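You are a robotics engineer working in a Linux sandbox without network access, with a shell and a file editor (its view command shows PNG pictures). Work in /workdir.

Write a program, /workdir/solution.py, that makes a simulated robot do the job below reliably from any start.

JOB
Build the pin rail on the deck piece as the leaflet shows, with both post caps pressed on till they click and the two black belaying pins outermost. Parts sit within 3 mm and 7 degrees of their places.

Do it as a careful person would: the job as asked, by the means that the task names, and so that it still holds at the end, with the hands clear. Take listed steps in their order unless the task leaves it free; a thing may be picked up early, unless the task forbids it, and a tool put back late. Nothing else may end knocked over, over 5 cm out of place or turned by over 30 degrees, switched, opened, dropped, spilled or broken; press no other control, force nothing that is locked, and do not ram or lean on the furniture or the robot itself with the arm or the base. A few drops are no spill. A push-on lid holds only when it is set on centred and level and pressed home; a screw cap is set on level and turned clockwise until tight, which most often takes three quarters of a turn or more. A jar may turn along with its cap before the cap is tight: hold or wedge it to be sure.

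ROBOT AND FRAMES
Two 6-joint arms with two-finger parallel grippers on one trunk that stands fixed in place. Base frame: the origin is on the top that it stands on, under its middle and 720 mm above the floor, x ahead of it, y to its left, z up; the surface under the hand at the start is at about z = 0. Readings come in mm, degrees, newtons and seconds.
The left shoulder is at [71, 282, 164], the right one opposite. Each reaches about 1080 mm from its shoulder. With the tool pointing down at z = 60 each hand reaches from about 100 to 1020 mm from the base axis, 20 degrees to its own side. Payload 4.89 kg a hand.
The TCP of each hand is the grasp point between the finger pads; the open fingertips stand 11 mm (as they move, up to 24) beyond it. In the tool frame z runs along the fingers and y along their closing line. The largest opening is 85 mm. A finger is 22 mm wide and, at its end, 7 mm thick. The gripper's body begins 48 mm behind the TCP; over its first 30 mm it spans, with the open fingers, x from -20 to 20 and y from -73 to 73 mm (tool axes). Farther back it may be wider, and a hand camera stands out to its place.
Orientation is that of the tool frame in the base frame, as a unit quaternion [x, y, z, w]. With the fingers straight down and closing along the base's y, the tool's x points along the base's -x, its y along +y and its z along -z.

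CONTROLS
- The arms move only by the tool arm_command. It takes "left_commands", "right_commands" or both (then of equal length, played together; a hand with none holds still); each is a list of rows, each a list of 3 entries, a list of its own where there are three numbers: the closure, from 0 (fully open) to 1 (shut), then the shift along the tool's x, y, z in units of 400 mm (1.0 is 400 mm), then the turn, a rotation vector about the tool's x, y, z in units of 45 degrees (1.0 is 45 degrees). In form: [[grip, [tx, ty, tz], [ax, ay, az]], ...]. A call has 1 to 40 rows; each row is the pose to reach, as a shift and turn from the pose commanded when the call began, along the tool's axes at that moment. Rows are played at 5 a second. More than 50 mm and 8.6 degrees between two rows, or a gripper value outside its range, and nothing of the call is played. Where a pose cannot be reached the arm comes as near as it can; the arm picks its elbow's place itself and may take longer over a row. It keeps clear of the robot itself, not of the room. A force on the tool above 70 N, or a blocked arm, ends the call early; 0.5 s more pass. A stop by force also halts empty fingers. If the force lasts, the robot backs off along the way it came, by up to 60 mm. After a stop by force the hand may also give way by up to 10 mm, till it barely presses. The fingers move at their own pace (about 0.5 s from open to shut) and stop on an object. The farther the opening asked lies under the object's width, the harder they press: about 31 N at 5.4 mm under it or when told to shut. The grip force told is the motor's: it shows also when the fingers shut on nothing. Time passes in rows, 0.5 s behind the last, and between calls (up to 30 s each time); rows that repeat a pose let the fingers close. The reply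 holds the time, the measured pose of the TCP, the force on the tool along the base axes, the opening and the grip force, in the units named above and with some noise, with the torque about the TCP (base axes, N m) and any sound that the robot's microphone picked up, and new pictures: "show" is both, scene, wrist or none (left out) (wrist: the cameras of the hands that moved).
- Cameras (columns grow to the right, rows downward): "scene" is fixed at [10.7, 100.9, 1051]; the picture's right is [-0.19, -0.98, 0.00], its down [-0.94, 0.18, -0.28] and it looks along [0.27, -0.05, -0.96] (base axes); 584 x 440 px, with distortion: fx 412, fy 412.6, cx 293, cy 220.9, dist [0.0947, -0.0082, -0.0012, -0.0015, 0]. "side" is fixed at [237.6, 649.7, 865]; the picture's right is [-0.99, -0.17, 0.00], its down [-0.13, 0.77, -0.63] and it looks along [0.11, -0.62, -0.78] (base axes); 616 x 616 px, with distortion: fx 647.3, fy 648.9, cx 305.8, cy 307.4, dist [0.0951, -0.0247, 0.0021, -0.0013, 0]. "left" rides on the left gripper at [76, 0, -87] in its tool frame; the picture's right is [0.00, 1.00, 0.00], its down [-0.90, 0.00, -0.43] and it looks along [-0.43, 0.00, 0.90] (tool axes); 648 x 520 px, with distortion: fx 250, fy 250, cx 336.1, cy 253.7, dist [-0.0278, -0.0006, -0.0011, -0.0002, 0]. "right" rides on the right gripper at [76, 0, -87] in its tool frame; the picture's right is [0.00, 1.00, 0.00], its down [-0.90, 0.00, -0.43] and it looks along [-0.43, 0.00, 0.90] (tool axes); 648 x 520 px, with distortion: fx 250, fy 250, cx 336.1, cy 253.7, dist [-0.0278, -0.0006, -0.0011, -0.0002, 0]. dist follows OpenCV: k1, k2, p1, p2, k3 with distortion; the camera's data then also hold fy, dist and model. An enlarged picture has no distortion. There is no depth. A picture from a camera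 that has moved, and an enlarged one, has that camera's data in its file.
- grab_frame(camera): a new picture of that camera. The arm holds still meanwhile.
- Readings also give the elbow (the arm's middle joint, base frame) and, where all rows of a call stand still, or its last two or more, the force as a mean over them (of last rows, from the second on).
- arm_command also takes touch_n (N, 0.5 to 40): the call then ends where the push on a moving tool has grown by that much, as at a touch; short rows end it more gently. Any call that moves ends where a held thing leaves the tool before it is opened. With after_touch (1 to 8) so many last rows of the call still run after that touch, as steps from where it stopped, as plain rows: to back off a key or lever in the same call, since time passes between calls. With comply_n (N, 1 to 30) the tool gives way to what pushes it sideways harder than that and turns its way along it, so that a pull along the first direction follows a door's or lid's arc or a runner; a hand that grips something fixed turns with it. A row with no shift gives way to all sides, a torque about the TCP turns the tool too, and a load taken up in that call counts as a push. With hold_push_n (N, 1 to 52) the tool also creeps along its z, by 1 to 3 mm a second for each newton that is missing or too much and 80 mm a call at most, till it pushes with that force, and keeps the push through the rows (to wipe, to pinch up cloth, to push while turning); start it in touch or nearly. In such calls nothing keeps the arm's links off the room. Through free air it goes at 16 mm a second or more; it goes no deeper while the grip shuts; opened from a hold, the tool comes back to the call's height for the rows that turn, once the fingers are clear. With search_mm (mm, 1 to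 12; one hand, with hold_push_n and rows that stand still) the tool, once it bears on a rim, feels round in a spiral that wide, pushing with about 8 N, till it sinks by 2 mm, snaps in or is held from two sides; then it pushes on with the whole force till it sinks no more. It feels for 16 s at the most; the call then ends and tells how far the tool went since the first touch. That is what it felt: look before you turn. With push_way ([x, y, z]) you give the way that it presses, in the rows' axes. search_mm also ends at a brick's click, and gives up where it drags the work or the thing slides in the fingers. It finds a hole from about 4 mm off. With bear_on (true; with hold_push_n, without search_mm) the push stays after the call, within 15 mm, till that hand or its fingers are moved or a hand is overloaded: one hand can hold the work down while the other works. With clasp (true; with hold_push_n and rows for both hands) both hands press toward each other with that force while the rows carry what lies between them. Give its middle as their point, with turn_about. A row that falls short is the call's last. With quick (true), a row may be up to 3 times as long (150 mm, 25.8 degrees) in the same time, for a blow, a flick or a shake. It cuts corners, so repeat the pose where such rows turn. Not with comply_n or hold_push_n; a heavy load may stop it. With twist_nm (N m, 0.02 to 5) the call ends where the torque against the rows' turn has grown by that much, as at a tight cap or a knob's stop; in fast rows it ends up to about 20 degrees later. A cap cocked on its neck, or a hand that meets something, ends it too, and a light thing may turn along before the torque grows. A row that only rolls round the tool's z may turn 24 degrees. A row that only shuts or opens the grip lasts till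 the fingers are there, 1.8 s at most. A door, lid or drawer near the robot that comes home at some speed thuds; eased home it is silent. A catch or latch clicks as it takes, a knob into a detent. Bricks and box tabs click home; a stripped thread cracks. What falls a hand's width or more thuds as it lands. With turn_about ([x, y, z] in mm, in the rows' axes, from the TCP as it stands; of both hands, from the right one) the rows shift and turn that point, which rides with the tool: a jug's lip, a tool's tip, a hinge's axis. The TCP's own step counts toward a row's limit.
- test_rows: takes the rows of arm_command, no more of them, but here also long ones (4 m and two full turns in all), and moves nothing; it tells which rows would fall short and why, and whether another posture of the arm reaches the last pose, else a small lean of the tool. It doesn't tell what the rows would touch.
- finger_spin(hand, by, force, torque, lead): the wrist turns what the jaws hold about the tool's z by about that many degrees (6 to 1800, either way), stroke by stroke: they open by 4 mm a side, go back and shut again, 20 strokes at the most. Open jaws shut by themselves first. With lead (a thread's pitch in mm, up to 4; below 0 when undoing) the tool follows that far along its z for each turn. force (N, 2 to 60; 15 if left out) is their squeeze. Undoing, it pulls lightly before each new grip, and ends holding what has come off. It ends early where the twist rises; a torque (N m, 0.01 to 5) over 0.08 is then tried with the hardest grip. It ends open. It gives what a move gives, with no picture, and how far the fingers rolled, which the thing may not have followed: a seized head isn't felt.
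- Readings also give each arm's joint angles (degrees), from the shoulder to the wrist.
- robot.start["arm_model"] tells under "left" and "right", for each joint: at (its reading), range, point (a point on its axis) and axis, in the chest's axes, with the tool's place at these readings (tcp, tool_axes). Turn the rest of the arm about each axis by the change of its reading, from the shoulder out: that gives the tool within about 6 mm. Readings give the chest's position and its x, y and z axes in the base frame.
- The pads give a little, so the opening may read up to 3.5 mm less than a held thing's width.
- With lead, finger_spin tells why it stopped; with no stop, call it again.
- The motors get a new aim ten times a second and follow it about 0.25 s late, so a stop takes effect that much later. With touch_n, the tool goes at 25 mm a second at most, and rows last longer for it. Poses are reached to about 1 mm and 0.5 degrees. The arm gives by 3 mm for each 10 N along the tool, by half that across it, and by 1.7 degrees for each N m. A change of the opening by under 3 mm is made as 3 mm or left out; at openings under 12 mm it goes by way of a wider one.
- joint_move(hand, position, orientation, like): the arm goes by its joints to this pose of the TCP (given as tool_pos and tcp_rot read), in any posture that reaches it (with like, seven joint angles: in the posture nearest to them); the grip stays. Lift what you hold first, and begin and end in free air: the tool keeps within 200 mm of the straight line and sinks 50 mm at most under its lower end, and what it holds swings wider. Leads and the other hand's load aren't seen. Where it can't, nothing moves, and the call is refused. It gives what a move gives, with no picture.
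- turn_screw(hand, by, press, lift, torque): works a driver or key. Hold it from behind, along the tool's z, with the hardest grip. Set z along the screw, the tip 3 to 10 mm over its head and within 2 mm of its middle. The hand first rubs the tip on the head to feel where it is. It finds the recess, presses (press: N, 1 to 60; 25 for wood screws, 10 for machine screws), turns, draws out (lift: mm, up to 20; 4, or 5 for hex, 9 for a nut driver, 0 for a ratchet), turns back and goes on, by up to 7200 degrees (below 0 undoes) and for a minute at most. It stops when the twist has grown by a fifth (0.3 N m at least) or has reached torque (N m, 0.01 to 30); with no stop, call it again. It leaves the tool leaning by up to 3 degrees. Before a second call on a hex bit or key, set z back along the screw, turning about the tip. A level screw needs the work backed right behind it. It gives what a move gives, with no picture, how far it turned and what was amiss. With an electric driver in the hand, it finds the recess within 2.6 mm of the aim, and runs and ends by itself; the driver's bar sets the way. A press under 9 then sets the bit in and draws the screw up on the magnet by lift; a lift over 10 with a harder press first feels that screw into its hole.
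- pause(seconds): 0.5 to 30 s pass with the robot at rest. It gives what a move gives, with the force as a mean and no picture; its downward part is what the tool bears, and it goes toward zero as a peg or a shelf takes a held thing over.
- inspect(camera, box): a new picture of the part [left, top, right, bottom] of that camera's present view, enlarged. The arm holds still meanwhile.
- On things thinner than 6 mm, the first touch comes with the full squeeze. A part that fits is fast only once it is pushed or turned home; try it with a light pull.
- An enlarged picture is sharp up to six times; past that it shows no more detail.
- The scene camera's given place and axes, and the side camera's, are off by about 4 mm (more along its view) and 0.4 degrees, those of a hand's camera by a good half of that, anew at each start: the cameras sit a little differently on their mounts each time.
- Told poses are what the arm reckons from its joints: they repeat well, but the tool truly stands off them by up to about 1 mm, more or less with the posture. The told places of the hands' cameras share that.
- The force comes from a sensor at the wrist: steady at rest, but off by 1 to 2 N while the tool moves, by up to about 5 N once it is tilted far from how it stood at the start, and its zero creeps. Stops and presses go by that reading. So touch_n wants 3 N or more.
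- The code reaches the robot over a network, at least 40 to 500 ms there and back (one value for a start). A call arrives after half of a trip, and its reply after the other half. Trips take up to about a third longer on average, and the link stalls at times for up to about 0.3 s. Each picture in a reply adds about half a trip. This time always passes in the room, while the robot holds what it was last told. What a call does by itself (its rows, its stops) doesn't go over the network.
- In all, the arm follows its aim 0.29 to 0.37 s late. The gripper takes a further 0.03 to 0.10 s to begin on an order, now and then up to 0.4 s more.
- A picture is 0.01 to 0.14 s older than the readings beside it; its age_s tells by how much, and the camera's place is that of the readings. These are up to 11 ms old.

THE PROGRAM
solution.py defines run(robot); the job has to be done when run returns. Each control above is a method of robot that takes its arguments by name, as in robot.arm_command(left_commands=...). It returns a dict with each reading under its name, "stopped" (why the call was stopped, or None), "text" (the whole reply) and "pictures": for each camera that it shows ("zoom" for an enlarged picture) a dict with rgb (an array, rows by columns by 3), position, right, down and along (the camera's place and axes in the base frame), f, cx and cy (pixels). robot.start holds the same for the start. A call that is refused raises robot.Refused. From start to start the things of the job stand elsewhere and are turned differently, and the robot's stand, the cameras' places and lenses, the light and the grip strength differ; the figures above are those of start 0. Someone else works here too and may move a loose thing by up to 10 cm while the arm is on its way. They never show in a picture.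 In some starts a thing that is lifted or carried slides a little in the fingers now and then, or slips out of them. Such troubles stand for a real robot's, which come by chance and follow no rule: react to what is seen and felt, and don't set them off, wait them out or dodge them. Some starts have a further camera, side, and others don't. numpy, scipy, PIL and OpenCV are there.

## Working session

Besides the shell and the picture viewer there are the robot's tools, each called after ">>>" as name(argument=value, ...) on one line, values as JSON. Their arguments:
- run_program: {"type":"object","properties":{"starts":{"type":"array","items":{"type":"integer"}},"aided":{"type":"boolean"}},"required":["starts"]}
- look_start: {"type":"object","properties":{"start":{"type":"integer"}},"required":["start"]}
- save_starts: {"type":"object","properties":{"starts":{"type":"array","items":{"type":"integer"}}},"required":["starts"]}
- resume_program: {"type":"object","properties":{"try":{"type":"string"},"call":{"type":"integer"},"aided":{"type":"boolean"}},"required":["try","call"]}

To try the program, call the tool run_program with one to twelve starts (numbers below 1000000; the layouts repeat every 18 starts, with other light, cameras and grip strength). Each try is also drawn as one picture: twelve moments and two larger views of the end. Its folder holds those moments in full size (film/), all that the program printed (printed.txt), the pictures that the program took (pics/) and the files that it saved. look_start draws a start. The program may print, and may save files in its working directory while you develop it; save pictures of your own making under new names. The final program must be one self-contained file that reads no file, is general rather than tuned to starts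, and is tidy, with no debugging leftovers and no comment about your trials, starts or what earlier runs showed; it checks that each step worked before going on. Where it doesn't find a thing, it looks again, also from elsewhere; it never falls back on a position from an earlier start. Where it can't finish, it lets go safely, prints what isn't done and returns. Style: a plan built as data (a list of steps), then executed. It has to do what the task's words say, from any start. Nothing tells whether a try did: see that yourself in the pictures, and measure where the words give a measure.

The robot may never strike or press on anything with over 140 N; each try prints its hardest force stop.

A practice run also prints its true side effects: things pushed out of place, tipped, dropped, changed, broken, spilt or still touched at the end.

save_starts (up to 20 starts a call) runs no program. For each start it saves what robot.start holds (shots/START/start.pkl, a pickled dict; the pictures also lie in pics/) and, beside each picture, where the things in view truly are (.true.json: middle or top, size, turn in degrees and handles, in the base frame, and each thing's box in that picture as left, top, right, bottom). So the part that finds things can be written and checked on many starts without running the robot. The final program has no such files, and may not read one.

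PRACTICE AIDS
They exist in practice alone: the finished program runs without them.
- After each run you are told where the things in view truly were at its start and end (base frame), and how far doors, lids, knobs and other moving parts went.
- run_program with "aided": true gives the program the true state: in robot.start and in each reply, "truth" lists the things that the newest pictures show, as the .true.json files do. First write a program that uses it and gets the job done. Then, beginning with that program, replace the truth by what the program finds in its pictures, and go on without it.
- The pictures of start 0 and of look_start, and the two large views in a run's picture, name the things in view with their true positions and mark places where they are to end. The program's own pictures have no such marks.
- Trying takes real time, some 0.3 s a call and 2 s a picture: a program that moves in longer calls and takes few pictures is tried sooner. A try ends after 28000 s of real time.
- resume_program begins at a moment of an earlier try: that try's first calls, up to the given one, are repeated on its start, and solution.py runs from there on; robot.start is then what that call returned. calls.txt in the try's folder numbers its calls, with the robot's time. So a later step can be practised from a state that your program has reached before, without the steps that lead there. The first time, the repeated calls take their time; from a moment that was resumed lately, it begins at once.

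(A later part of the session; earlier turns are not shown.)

```bash
cd /workdir; ls; ls runs; wc -l src/*.py debug.py
```

```text
base.py
build.sh
debug.py
dev.py
ex1.py
ex2.py
ex3.py
ex4.py
mont.py
pics
runs
shots
solution.py
src
start0
tmp
002_start5
003_start6
004_start11
005_start14
005_start17
005_start4
005_start9
006_start11
007_start11
007_start9
  206 src/a_geometry.py
  118 src/b_models.py
  350 src/c_vision.py
  165 src/d_arm.py
  234 src/e_bench.py
  339 src/f_job.py
  100 debug.py
 1512 total
```

```bash
cd /workdir; cat src/a_geometry.py src/b_models.py
```

```text
"""Builds the pin rail: two posts, the rail, two pressed-on caps and six belaying pins.

The parts are known by shape and colour. Their outlines are fitted to the pictures of
the hand cameras, and every move is checked against the model of the bench that results.
Lengths are in mm and angles in degrees; a pose is a 4 x 4 matrix in the base frame.
"""
from collections import namedtuple
from contextlib import suppress
from functools import lru_cache
from itertools import islice, product

import cv2
import numpy as np
from numpy.linalg import inv, norm
from scipy.optimize import minimize
from scipy.spatial import ConvexHull
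from scipy.spatial.transform import Rotation

# ---------------------------------------------------------------- geometry

UP = np.array([0.0, 0.0, 1.0])


def shift(x=0.0, y=0.0, z=0.0):
    pose = np.eye(4)
    pose[:3, 3] = x, y, z
    return pose


def turn(x=0.0, y=0.0, z=0.0):
    """The pose that turns by a rotation vector."""
    pose = np.eye(4)
    pose[:3, :3] = cv2.Rodrigues(np.radians([x, y, z]))[0]
    return pose


def turn_of(pose):
    return Rotation.from_matrix(pose[:3, :3]).as_rotvec(degrees=True)


def carry(pose, points):
    return np.asarray(points) @ pose[:3, :3].T + pose[:3, 3]


def placed(pose, point):
    """The same orientation at another point."""
    return shift(*(point - pose[:3, 3])) @ pose


def raised(pose, height):
    return shift(z=height) @ pose


def nudged(pose, frame, step):
    """The pose after a shift (step[:3]) and a turn (step[3:]) in the axes of a frame."""
    return frame @ shift(*step[:3]) @ turn(*step[3:]) @ inv(frame) @ pose


def unit(vectors):
    return vectors / (norm(vectors, axis=-1, keepdims=True) + 1e-12)


def dot(a, b):
    return (a * b).sum(-1)


def angle(a, b):
    return np.degrees(np.arccos(np.clip(unit(a) @ unit(b), -1, 1)))


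def swing(a, b):
    """The smallest turn that takes direction a to direction b."""
    return turn(*unit(np.cross(a, b)) * angle(a, b))


def apart(a, b):
    """The distance and the angle between two poses."""
    return norm(a[:3, 3] - b[:3, 3]), norm(turn_of(inv(a) @ b))


def box(xs, ys, zs):
    return np.array(list(product(xs, ys, zs)), float)


def square(half, z):
    return np.array([[half, half, z], [-half, half, z], [-half, -half, z], [half, -half, z]], float)


def circle(radius, z, sides=24):
    arc = np.arange(sides) * 2 * np.pi / sides
    return np.stack([radius * np.cos(arc), radius * np.sin(arc), np.full(sides, float(z))], 1)


def lathe(ring, *profiles):
    """One convex piece for each profile of (radius, z) pairs."""
    return [np.vstack([ring(*level) for level in profile]) for profile in profiles]


def swept(points, offsets):
    return (points[:, None] + np.asarray(offsets, float)).reshape(-1, 3)


class Solid:
    """A union of convex pieces of one colour, with sample points along its edges.

    Holes are rings of points, anticlockwise as seen from outside, drawn on a face.
    """

    def __init__(self, pieces, colour=None, spacing=1.5, holes=()):
        self.pieces, self.colour = pieces, colour
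        self.corners = np.vstack(pieces)
        self.splits = np.cumsum([len(piece) for piece in pieces])[:-1]
        self.low, self.high = self.corners.min(0), self.corners.max(0)
        planes, edges = [], []
        for piece in pieces:
            hull = ConvexHull(piece)
            normals = hull.equations[:, :3]
            planes.append(np.unique(hull.equations.round(5), axis=0))
            for face, k in product(range(len(normals)), range(3)):
                other = hull.neighbors[face, k]
                if face < other and normals[face] @ normals[other] < 0.9999:
                    a, b = piece[np.delete(hull.simplices[face], k)]
                    edges.append((a, b, normals[face], normals[other], False))
        for ring in holes:
            normal = unit(np.cross(ring[1] - ring[0], ring[2] - ring[1]))
            for a, b in zip(ring, np.roll(ring, -1, 0)):
                edges.append((a, b, normal, unit(np.cross(normal, b - a)), True))
        self.planes = np.vstack(planes)
        self.firsts = np.cumsum([0] + [len(group) for group in planes[:-1]])
        samples = []
        for a, b, one, two, rim in edges:
            count = int(np.ceil(norm(b - a) / (1.5 if rim else spacing)))
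            samples += [(a + (b - a) * (k + 0.5) / count, unit(b - a), one, two, rim)
                        for k in range(count)]
        self.points, self.tangents, self.one, self.two, self.rim = map(np.array, zip(*samples))

    def distance(self, points, reach):
        """The distance of each point from the solid, negative inside, and at most reach."""
        result = np.full(len(points), float(reach))
        near = ((points > self.low - reach) & (points < self.high + reach)).all(1)
        if near.any():
            heights = points[near] @ self.planes[:, :3].T + self.planes[:, 3]
            result[near] = np.maximum.reduceat(heights, self.firsts, 1).min(1)
        return np.minimum(result, reach)

    def entry(self, eye, points):
        """The share of the way from the eye to each point at which the solid is entered."""
        slopes = (points - eye) @ self.planes[:, :3].T + 1e-12
        shares = -(self.planes[:, :3] @ eye + self.planes[:, 3]) / slopes
        first = np.maximum.reduceat(np.where(slopes < 0, shares, -np.inf), self.firsts, 1)
        last = np.minimum.reduceat(np.where(slopes > 0, shares, np.inf), self.firsts, 1)
        return np.where((first < last) & (first > 0), first, np.inf).min(1)

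    def outline(self, eye):
        """Points on the outline and on the rims of holes, and the way out at each."""
        rays = unit(self.points - eye)
        one, two = dot(self.one, rays), dot(self.two, rays)
        keep = np.where(self.rim, one < -0.3, one * two < 0)
        points, rim = self.points[keep], self.rim[keep]
        out = unit(np.cross(self.tangents[keep], rays[keep]))
        out *= np.sign(dot(out, self.two[keep] + self.one[keep] * ~rim[:, None]))[:, None]
        free = rim | np.isinf(self.entry(eye, points + 0.1 * out))
        return points[free], out[free], rim[free]


class Body:
    """Solids at a pose; a part of the kit also has a kind."""

    def __init__(self, solids, pose=np.eye(4), kind=None):
        self.solids, self.pose, self.kind = solids, pose, kind
        self.corners = np.vstack([solid.corners for solid in solids])
        self.middle = (self.corners.min(0) + self.corners.max(0)) / 2
        self.radius = norm(self.corners - self.middle, axis=1).max()

    @property
    def centre(self):
        return carry(self.pose, self.middle)

    @property
    def extent(self):
        return carry(self.pose, self.corners)

    def at(self, pose):
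        return Body(self.solids, pose, self.kind)

    def distance(self, points, reach):
        local = carry(inv(self.pose), points)
        return np.min([solid.distance(local, reach) for solid in self.solids], 0)

    def hides(self, eye, points):
        back = inv(self.pose)
        eye, points = carry(back, eye), carry(back, points)
        return np.min([solid.entry(eye, points) for solid in self.solids], 0) < 0.99

    def meets(self, other, margin):
        """Whether two bodies come nearer to each other than the margin."""
        mine, theirs = self.extent, other.extent
        if max((mine.min(0) - theirs.max(0)).max(), (theirs.min(0) - mine.max(0)).max()) > margin:
            return False
        for a, b in ((self, other), (other, self)):
            points = np.vstack([a.corners] + [solid.points for solid in a.solids])
            if b.distance(carry(a.pose, points), margin).min() < margin:
                return True
        return False


# ---------------------------------------------------------------- the kit and the robot

BOARD_TOP = 9.0
DECK_ON_BOARD = shift(x=-10, z=26)
MORTISES = (-104, 104)
PIN_HOLES = (-70, -42, -14, 14, 42, 70)
POST_HOLDERS = [(50, 175), (50, 230)]
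PIN_HOLDERS = list(product((-75, -10, 55), (-175, -230)))
CAP_HEIGHT = 24.4


def block(half, low, high, bevel=0.6):
    """A square block with eased edges."""
    inner = (bevel - half, half - bevel)
    return swept(box(inner, inner, (low + bevel, high - bevel)),
                 np.vstack([np.eye(3), -np.eye(3)]) * bevel)


def post_solids():
    blocks = [block(11, 15, 36), block(11, 70, 80)]
    tenons = lathe(square, [(5.5, 0), (7, 1.5), (7, 15)], [(6, 80), (6, 92.5), (4.5, 94)])
    turning = lathe(circle, [(10, 36), (7, 40)], [(7, 40), (10.5, 50), (7, 66)], [(7, 66), (10, 70)])
    stud = lathe(circle, [(3, 94), (3, 100.5), (1.8, 102.2)])
    return [Solid(blocks + tenons + turning, "red"), Solid(stud, "brass", 0.8)]


def rail_solids():
    """The rail lies along z; its holes run along x."""
    faces = [turn(y=90), turn(y=-90)]
    bar = carry(faces[0], swept(box((-117, 117), (-10, 10), (-7, 7)), circle(3, 0, 12)))
    holes = [square(6.35, 7) + (at, 0, 0) for at in MORTISES]
    holes += [circle(3.3, 7, 16) + (at, 0, 0) for at in PIN_HOLES]
    return [Solid([bar], "brown", 3, [carry(face, ring) for face in faces for ring in holes])]


def cap_solids():
    return [Solid(lathe(circle, [(10, 0), (10, 12), (6, 14.4)],
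                        [(6, 14.4), (8, 18.4), (6.5, 22.4), (2, CAP_HEIGHT)]), "brass")]


def pin_solids(colour):
    return [Solid(lathe(circle, [(1.4, 0), (3, 3), (3, 32)], [(5.5, 32), (5.5, 34), (3.8, 37)],
                        [(3.8, 37), (6, 53), (4.8, 59), (1.8, 61)]), colour)]


# A kind of part has its long axis along z.
#   width: between the fingers       spins: turns about z that leave it the same
#   ends: turns that leave it the same end for end
#   grips: where along z it may be held, and depth: how far from the fingertips
#   entry: how far above its seat it first touches, and slack: how far it may be let go above it
#   push: the force in N that ends its descent        holders: where the board may keep it
Kind = namedtuple("Kind", "name solids width spins ends grips depth entry slack push holders")
ROUND = range(0, 360, 30)
POST = Kind("post", post_solids(), 22, (0, 90, 180, 270), (0,), (75,), 19, 15, 2, 12, POST_HOLDERS)
RAIL = Kind("rail", rail_solids(), 26, (0, 180), (0, 180), (0, 12, -12, 25, -25, 38, -38, 55, -55),
            5, 22, 2, 8, [])
CAP = Kind("cap", cap_solids(), 20, ROUND, (0,), (6, 9), 4, 8, 4, 6, [])
WOODEN_PIN = Kind("wooden pin", pin_solids("yellow"), 12, ROUND, (0,), (52,), 15, 32, 15, 5,
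                  PIN_HOLDERS)
BLACK_PIN = WOODEN_PIN._replace(name="black pin", solids=pin_solids("black"))

BOARD = [Solid([box((-125, 125), (-260, 260), (-0.5, 0))], "blue", 8),
         Solid([box((-125, 125), (-260, 260), (-BOARD_TOP, -0.5))]
               + [swept(square(13, 0), [(x, y, 0), (x, y, 12)]) for x, y in POST_HOLDERS]
               + [swept(square(10, 0), [(x, y, 0), (x, y, 22)]) for x, y in PIN_HOLDERS], None, 5)]
DECK = [Solid([box((-35, 35), (-125, 125), (-16, 0))], "tan", 3,
              [square(7.2, 0) + (0, at, 0) for at in MORTISES]),
        Solid([box((-35, 35), (-125, 125), (-26, -16))], None, 5)]
SHEET = np.array([[-96, -210, 3], [-96, 210, 3], [56, 210, 265], [56, -210, 265]], float)
LEAFLET = [Solid([np.vstack([SHEET, box((-96, 97), (-210, 210), (0,))])], None, 10)]
TRUNK = [Solid(lathe(circle, [(52, 0), (52, 80)])
               + [box((-100, 78), (-32, 32), (75, 115)),
                  swept(square(22, 0), [(-12, 0, 110), (-130, 0, 620)])], None, 8)]

OPEN = 85
DOWN = turn(y=180)
LINK_RADIUS = 60
RIGHT_WALL = -515


def room(front, right):
    """The bench top, and the nearest that the walls of its corner can be."""
    across, along, high = (-900, 900), (-400, 1200), (0, 900)
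    return [Body([Solid([slab], None, 400)]) for slab in (
        box(along, across, (-200, 0)), box((front, front + 400), across, high),
        box(along, (right - 400, right), high))]


def fingertip(gap):
    """How far the fingertips stand beyond the TCP at an opening."""
    return np.sqrt(57.15 ** 2 - (gap / 2 - 5.2) ** 2) - 32.8


def pads(gap):
    """The two finger plates as they look, with their rounded tips."""
    tip, rounding = fingertip(gap), carry(turn(x=90), circle(5, 0))
    faces = (gap / 2, gap / 2 + 6.5)
    plate = np.vstack([swept(box((-6, 6), faces, (tip - 5,)), rounding),
                       box((-11, 11), faces, (tip - 37.5,))])
    return [Solid([plate, plate * (1, -1, 1)], "finger", 1.0)]


@lru_cache(maxsize=None)
def gripper(gap):
    """The room that the hand takes up: the finger plates, and the rest."""
    tip, y = fingertip(gap), gap / 2
    plate = box((-11, 11), (y, y + 7), (tip - 38, tip))
    finger = [box((-9, 9), (y + 6, y + 14), (tip - 40, tip - 5)),
              np.vstack([box((-20, 20), (y + 2, y + 14), (tip - 37,)),
                         box((-20, 20), (y + 31,), (tip - 42,)),
                         box((-20, 20), (8, 62 + y / 4), (tip - 84, tip - 102))])]
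    rest = [box((-20, 20), (-20, 20), (-85, -48)), box((-58, 0), (-19, 19), (-124, -83)),
            np.vstack([circle(40, -78, 12), circle(40, -170, 12)]),
            box((38, 101), (-17, 17), (-130, -85))]
    return [Solid([plate, plate * (1, -1, 1)], None, 2.5),
            Solid(finger + [piece * (1, -1, 1) for piece in finger] + rest, None, 5)]
```

```bash
cd /workdir; cat src/c_vision.py
```

```text
# ---------------------------------------------------------------- seeing

# A colour is a test on log(red / green), log(green / blue) and brightness beside the picture's.
COLOURS = {
    "blue": lambda u, v, light: u + 0.5 * v < -0.07,
    "tan": lambda u, v, light: (u > 0.1) & (u < 0.4) & (v > 0.2) & (v < 0.6) & (light > 0.35),
    "red": lambda u, v, light: (u > 0.4) & (u > 2.1 * v),
    "brown": lambda u, v, light: (u > 0.27) & (u > 0.95 * v + 0.03) & (u < 3.2 * v),
    "brass": lambda u, v, light: (v > 1.6 * u + 0.24) | (v > np.maximum(0.62, 1.4 * u)),
    "yellow": lambda u, v, light: (v > 0.42) & (v > 1.5 * u + 0.14) & (v < 1.0) & (u > 0.05),
    "black": lambda u, v, light: ((light < 0.5) & (u > -0.06) & (u < 0.33)
                                  & (v < 0.5 * u + 0.01)) | (light < 0.1),
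    "finger": lambda u, v, light: (light < 0.7) & (abs(u - 0.07) < 0.14) & (v < 0.2),
}
LOOKALIKE = {"red": "brown", "brown": "red", "brass": "yellow", "yellow": "brass", "black": "black"}
BOARD_HUE = np.array([-0.15, -0.09])
DECK_HUE = np.array([0.21, 0.31])
CELL = 4
FINE = (1.5, 1, 0.5, 0.5)
WIDE = (4, 3) + FINE
FOUND = 0.55

Palette = namedtuple("Palette", "board gain")
Blob = namedtuple("Blob", "likeness spot seeds")


class Freedom:
    """How far things that move as one may be off: shifts and turns in the axes of a frame."""

    def __init__(self, frame, *spread):
        self.frame, self.spread = frame, np.array(spread, float)


def hues(rgb):
    logs = np.log(rgb + 4.0)
    return logs[..., :2] - logs[..., 1:]


def camera_pose(picture):
    pose = shift(*picture["position"])
    axes = np.transpose([picture[key] for key in ("right", "down", "along")])
    pose[:3, :3] = Rotation.from_matrix(axes).as_matrix()
    return pose


def lens_matrix(picture):
    return np.array([[picture["f"], 0, picture["cx"] - 0.5],
                     [0, picture.get("fy", picture["f"]), picture["cy"] - 0.5], [0, 0, 1]])


class View:
    """A picture without distortion, its camera, and the bodies that may block its sight."""

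    def __init__(self, picture, mount=np.eye(4), palette=None, blockers=()):
        self.palette, self.blockers = palette, list(blockers)
        self.pose = camera_pose(picture) @ mount
        self.lens = lens_matrix(picture)
        rgb = np.float32(picture["rgb"])
        if picture.get("dist") is not None:
            rgb = cv2.undistort(rgb, self.lens, np.asarray(picture["dist"], float))
        self.rgb = cv2.GaussianBlur(rgb, (0, 0), 0.8)
        self.size = np.array(rgb.shape[1::-1])
        self.masks = {}

    @property
    def eye(self):
        return self.pose[:3, 3]

    def pixels(self, points):
        seen = (points - self.eye) @ self.pose[:3, :3] @ self.lens.T
        return seen[..., :2] / np.maximum(seen[..., 2:], 1.0)

    def on_level(self, pixels, height):
        rays = np.insert(np.float64(pixels), 2, 1, -1) @ inv(self.lens).T @ self.pose[:3, :3].T
        return self.eye + rays * (height - self.eye[2]) / np.minimum(rays[..., 2:], -1e-3)

    def grain(self, points):
        """The width of a pixel at each point."""
        return np.maximum((points - self.eye) @ self.pose[:3, 2], 1.0) / self.lens[0, 0]

    def sample(self, image, points):
        pixels = np.float32(self.pixels(points))
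        return cv2.remap(image, pixels, None, cv2.INTER_LINEAR, borderMode=cv2.BORDER_REPLICATE)

    def shows(self, points, body=None):
        """Which points lie in the picture with nothing but the given body before them."""
        pixels = self.pixels(points)
        shown = ((pixels > 4) & (pixels < self.size - 5)).all(1)
        rays = unit(points - self.eye)
        for blocker in self.blockers:
            near = shown & (norm(np.cross(rays, blocker.centre - self.eye), axis=1) < blocker.radius)
            if blocker is not body and near.any():
                shown[near] = ~blocker.hides(self.eye, points[near])
        return shown

    def read_palette(self, deck):
        """Takes this camera's colour cast from the deck and the board beside it."""
        along = range(-80, 81, 10)
        patches = box(range(-24, 25, 4), along, (0,)), box((-80, -65, 65, 80), along, (-26,))
        samples = []
        for points in (carry(deck.pose, patch) for patch in patches):
            samples.append(np.median(self.sample(self.rgb, points[None, self.shows(points)])[0], 0))
        tan, blue = hues(np.array(samples))
        self.palette = Palette(blue, norm(DECK_HUE - BOARD_HUE) / norm(tan - blue))
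        return self.palette

    def mask(self, colour):
        if colour not in self.masks:
            hue = (hues(self.rgb) - self.palette.board) * self.palette.gain + BOARD_HUE
            light = self.rgb[..., 1] / np.percentile(self.rgb[::8, ::8, 1], 85)
            self.masks[colour] = np.float32(COLOURS[colour](hue[..., 0], hue[..., 1], light))
        return self.masks[colour]

    def cells(self, height):
        """Where the middles of the coarse picture's cells meet a level."""
        columns, rows = (np.arange(count) * CELL + (CELL - 1) / 2 for count in self.size // CELL)
        return self.on_level(np.stack(np.meshgrid(columns, rows), -1), height)

    def silhouette(self, solid, pose):
        canvas = np.zeros(self.size[::-1] // CELL, np.uint8)
        corners = carry(pose, solid.corners)
        if ((corners - self.eye) @ self.pose[:3, 2]).min() > 1:
            pixels = np.int32(np.clip((self.pixels(corners) + 0.5) / CELL - 0.5, -3e3, 3e3) * 16)
            for piece in np.split(pixels, solid.splits):
                cv2.fillConvexPoly(canvas, cv2.convexHull(piece), 1, cv2.LINE_8, 4)
        return canvas > 0

    def evidence(self, body):
        """A coarse picture: 1 where it has a body's colour, -1 where not, 0 where it can't tell."""
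        colour = body.solids[0].colour
        cells = self.cells(min(body.centre[2], self.eye[2] - 10))
        whole = self.mask(colour)[:cells.shape[0] * CELL, :cells.shape[1] * CELL]
        votes = 2 * cv2.resize(whole, cells.shape[1::-1], interpolation=cv2.INTER_AREA) - 1
        for other in self.blockers:
            for solid in other.solids:
                if other is not body and solid.colour in (colour, LOOKALIKE[colour]):
                    taken = cv2.dilate(np.uint8(self.silhouette(solid, other.pose)), None)
                    votes[(taken > 0) & (votes > 0)] = 0
        return votes * self.shows(cells.reshape(-1, 3), body).reshape(votes.shape)


def find_edges(view, body, solid, reach):
    """Outline points of a solid, the way out at each, and how far out the picture has its edge.

    The distance is NaN where the picture shows no edge within reach.
    """
    points, out, rim = solid.outline(carry(inv(body.pose), view.eye))
    points, out = carry(body.pose, points), out @ body.pose[:3, :3].T
    keep = view.shows(points + 0.5 * out, body) & ~(rim & (reach > max(FINE)))
    others = [other for other in body.solids if other is not solid]
    if others and keep.any():
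        keep[keep] = ~Body(others, body.pose).hides(view.eye, (points + 0.3 * out)[keep])
    points, out, rim = points[keep], out[keep], rim[keep]
    if len(points) == 0:
        return points, out, np.zeros(0)
    grain = view.grain(points)
    count = int(np.clip(reach / np.median(grain), 3, 30)) + 3
    ticks = np.arange(-count, count + 1)
    pitch = np.maximum(grain, reach / 30)
    across = points[:, None] + (pitch[:, None] * ticks)[..., None] * out[:, None]
    rgb = view.sample(view.rgb, across)
    member = view.sample(view.mask(solid.colour), across)
    slope = norm(np.gradient(rgb, axis=1), axis=2)
    strength = slope / (rgb.mean(2) + 25)
    before, after = np.roll(slope, 1, 1), np.roll(slope, -1, 1)
    inside = (np.roll(member, 2, 1) + np.roll(member, 3, 1)) / 2
    outside = (np.roll(member, -2, 1) + np.roll(member, -3, 1)) / 2 * ~rim[:, None]
    merit = (np.minimum(strength, 0.12) * (0.15 + inside) * (1.3 - outside)
             * np.exp(-(ticks / count) ** 2) * (abs(ticks) <= count - 3)
             * ((slope >= before) & (slope > after) & (strength > 0.04)))
    best = np.arange(len(points)), merit.argmax(1)
    peak = (after - before)[best] / (2 * (2 * slope - before - after)[best] + 1e-9)
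    return points, out, np.where(merit[best] > 0, (ticks[best[1]] + peak) * pitch, np.nan)


def levers(frame, points, out):
    """How far each point moves along its direction for a step in a frame."""
    moments = np.radians(np.cross(points - frame[:3, 3], out))
    return np.hstack([out @ frame[:3, :3], moments @ frame[:3, :3]])


def fit(sights, free, reaches=WIDE):
    """Moves bodies and cameras until the outlines lie on the edges in the pictures.

    Sights are (view, body) pairs; free gives the freedom of each body or view that may move.
    Returns the share of the visible outline that then lies on an edge.
    """
    starts = {thing: thing.pose for thing in free}
    slots = {freedom: slice(6 * k, 6 * k + 6)
             for k, freedom in enumerate(dict.fromkeys(free.values()))}
    stiffness = 1 / np.concatenate([freedom.spread for freedom in slots]) ** 2
    state = np.zeros(len(stiffness))
    for reach in reaches:
        rows, gaps, grains = [], [], []
        for view, body in sights:
            for solid in (solid for solid in body.solids if solid.colour):
                points, out, gap = find_edges(view, body, solid, reach)
                row = np.zeros((len(points), len(state)))
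                for thing, sign in ((body, 1), (view, -1)):
                    if thing in free:
                        row[:, slots[free[thing]]] = sign * levers(free[thing].frame, points, out)
                rows.append(row)
                gaps.append(gap)
                grains.append(view.grain(points))
        rows, gaps = np.vstack(rows), np.concatenate(gaps)
        noise = np.hypot(0.12, 0.5 * np.concatenate(grains))
        found, gaps = np.isfinite(gaps), np.nan_to_num(gaps)
        step = np.zeros(len(state))
        for slack in (1, 0.5, 0.25, 0.1, 0.1):
            misses = (gaps - rows @ step) / np.maximum(noise, slack * reach)
            weighted = rows.T * found / (1 + misses ** 2) / (2 * noise) ** 2
            step = np.linalg.solve(weighted @ rows + np.diag(stiffness),
                                   weighted @ gaps - stiffness * state)
        state += step
        for thing, start in starts.items():
            thing.pose = nudged(start, free[thing].frame, state[slots[free[thing]]])
    return (found & (abs(gaps - rows @ step) < 2.5 * noise)).sum() / max(len(gaps), 15)


def filled(views, body):
    """The share of what should be seen of a body that has its colour."""
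    solid = body.solids[0]
    points = carry(body.pose, solid.points * (0.7, 0.7, 1))
    samples = np.concatenate([view.sample(view.mask(solid.colour), points[None])[0]
                              [view.shows(points, body)] for view in views])
    return samples.sum() / max(len(samples), 15)


def match(views, body, freedom, reaches=WIDE):
    """Fits a body to the pictures and tells how well they bear it out, from 0 to 1."""
    poses = [view.pose for view in views]
    play = {view: Freedom(shift(*body.centre), 0.4, 0.4, 0.4, 0.1, 0.1, 0.1) for view in views[1:]}
    share = fit([(view, body) for view in views], {body: freedom, **play}, reaches)
    share *= min(1, filled(views, body) / 0.5)
    for view, pose in zip(views, poses):
        view.pose = pose
    return share


def overlap(evidence, body, pose):
    return sum(votes[view.silhouette(body.solids[0], pose)].sum() for view, votes in evidence.items())


def cover(evidence, body, freedom):
    """Moves a body until its silhouettes cover its colour as well as they can."""
    def moved(step):
        return nudged(body.pose, freedom.frame, step * freedom.spread)

    scale = sum(view.silhouette(body.solids[0], body.pose).sum() for view in evidence) + 1
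    for size in (1.0, -0.4):
        simplex = np.vstack([np.zeros(6), size * np.eye(6)])
        best = minimize(lambda step: 0.001 * step @ step - overlap(evidence, body, moved(step)) / scale,
                        simplex[0], method="Nelder-Mead",
                        options={"initial_simplex": simplex, "maxfev": 120})
        body.pose = moved(best.x)


def track(view, body, freedom):
    """Finds a body near where it is thought to be, and tells how sure that is."""
    start = body.pose
    first = match([view], body, freedom), body.pose
    if first[0] > 0.85:
        return first[0]
    body.pose = start
    cover({view: view.evidence(body)}, body, freedom)
    second = match([view], body, freedom, FINE) - 0.05, body.pose
    sureness, body.pose = max(first, second, key=lambda result: result[0])
    return sureness


def blobs(view, kind, height=20):
    """Patches that may be a part of this kind, each with the ways in which it may rest there."""
    part = Body(kind.solids, kind=kind)
    part.pose = shift(z=height - part.middle[2])
    votes, cells = view.evidence(part), view.cells(height)
    count, labels = cv2.connectedComponents(cv2.dilate(np.uint8(votes > 0), None))
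    side = kind.width * np.ptp(part.corners[:, 2])
    for label in range(1, count):
        patch = (labels == label) & (votes > 0)
        spot = cells[patch].mean(0)
        if 0.12 < patch.sum() * (CELL * view.grain(spot)) ** 2 / side < 2.5:
            x, y = np.linalg.eigh(np.cov(cells[patch][:, :2].T))[1][:, 1]
            seeds = [turn(z=np.degrees(np.arctan2(y, x)) + more) @ turn(y=90)
                     for more in range(0, 360, 45)]
            seeds = [seed @ shift(*-part.middle) for seed in [np.eye(4)] + seeds]
            best = max(overlap({view: votes}, part, shift(*spot) @ seed) for seed in seeds)
            yield Blob(best / patch.sum(), spot, seeds)


def locate(views, kind, near):
    """The part of this kind that two pictures show near a point, or None."""
    meetings = []
    for one, two in product(*(blobs(view, kind, near[2]) for view in views)):
        a, b = unit(one.spot - views[0].eye), unit(two.spot - views[1].eye)
        along, _, miss = np.linalg.solve(np.transpose([a, -b, unit(np.cross(a, b))]),
                                         two.spot - one.spot)
        spot = one.spot + along * a
        if -30 < spot[2] < 160:
            meetings.append((abs(miss) + 0.1 * norm(spot - near), spot, one.seeds))
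    for _, spot, seeds in sorted(meetings, key=lambda meeting: meeting[0])[:3]:
        upright, *lying = (shift(*spot) @ seed for seed in seeds)
        part = Body(kind.solids, upright, kind)
        evidence = {view: view.evidence(part) for view in views}
        lying.sort(key=lambda pose: -overlap(evidence, part, pose))
        results = []
        for part.pose, lean in [(upright, 1)] + [(pose, 8) for pose in lying[:3]]:
            cover(evidence, part, Freedom(placed(part.pose, spot), 4, 4, 4, lean, lean, 1))
            rough = part.pose
            for spin in (0,) if kind.spins is ROUND else range(0, kind.spins[1], 15):
                part.pose = rough @ turn(z=spin)
                frame = placed(part.pose, part.centre)
                sureness = match(views, part, Freedom(frame, 3, 3, 3, lean / 2, lean / 2, 6))
                if sureness > FOUND:
                    results.append((sureness ** 2 * overlap(evidence, part, part.pose), part.pose))
        if results:
            return part.at(max(results, key=lambda result: result[0])[1])
    return None


def find_board(view):
    """The board's pose: a blue field with the tan deck on it, as seen from above."""
    grid = box(range(-100, 900, 5), range(-600, 600, 5), (BOARD_TOP,)).reshape(200, -1, 3)
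    redness = hues(view.sample(view.rgb, grid))[..., 0]
    redness = np.clip(redness - np.median(redness[20:140, 30:-30]), -0.12, 0.12)
    patch = box(range(-290, 291, 5), range(-290, 291, 5), (0,)).reshape(117, 117, 3)
    results = []
    for yaw in range(-90, 90, 3):
        x, y = abs(carry(turn(z=-yaw), patch)[..., :2]).transpose(2, 0, 1)
        template = np.float32(3.0 * ((x < 35) & (y < 125)) - ((x < 125) & (y < 260)))
        _, score, _, (column, row) = cv2.minMaxLoc(cv2.filter2D(redness, -1, template))
        results.append((score, shift(*grid[row, column]) @ turn(z=yaw)))
    return max(results, key=lambda result: result[0])[1]


def find_leaflet(view, board):
    """The leaflet's pose: where a sheet of its size is brighter than what lies round it."""
    ends = np.roll(SHEET, -1, 0)
    rim = np.concatenate(np.linspace(SHEET, ends, 18)[1:-1])
    inward = np.tile(unit(np.roll(ends - SHEET, -1, 0)), (16, 1)) * 4
    tones = np.log(view.rgb.sum(2) + 30)
    spots = box(range(180, 420, 4), range(-240, 241, 4), (0,)) + (*board.pose[:2, 3], 0)
    results = []
    for yaw in np.arange(-21, 22, 1.5):
        inner, outer = (view.sample(tones, spots[:, None] + carry(turn(z=yaw), rim + side * inward))
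                        for side in (1, -1))
        scores = np.clip(inner - outer, -0.03, 0.12).mean(1)
        results.append((scores.max(), shift(*spots[scores.argmax()]) @ turn(z=yaw)))
    return max(results, key=lambda result: result[0])
```

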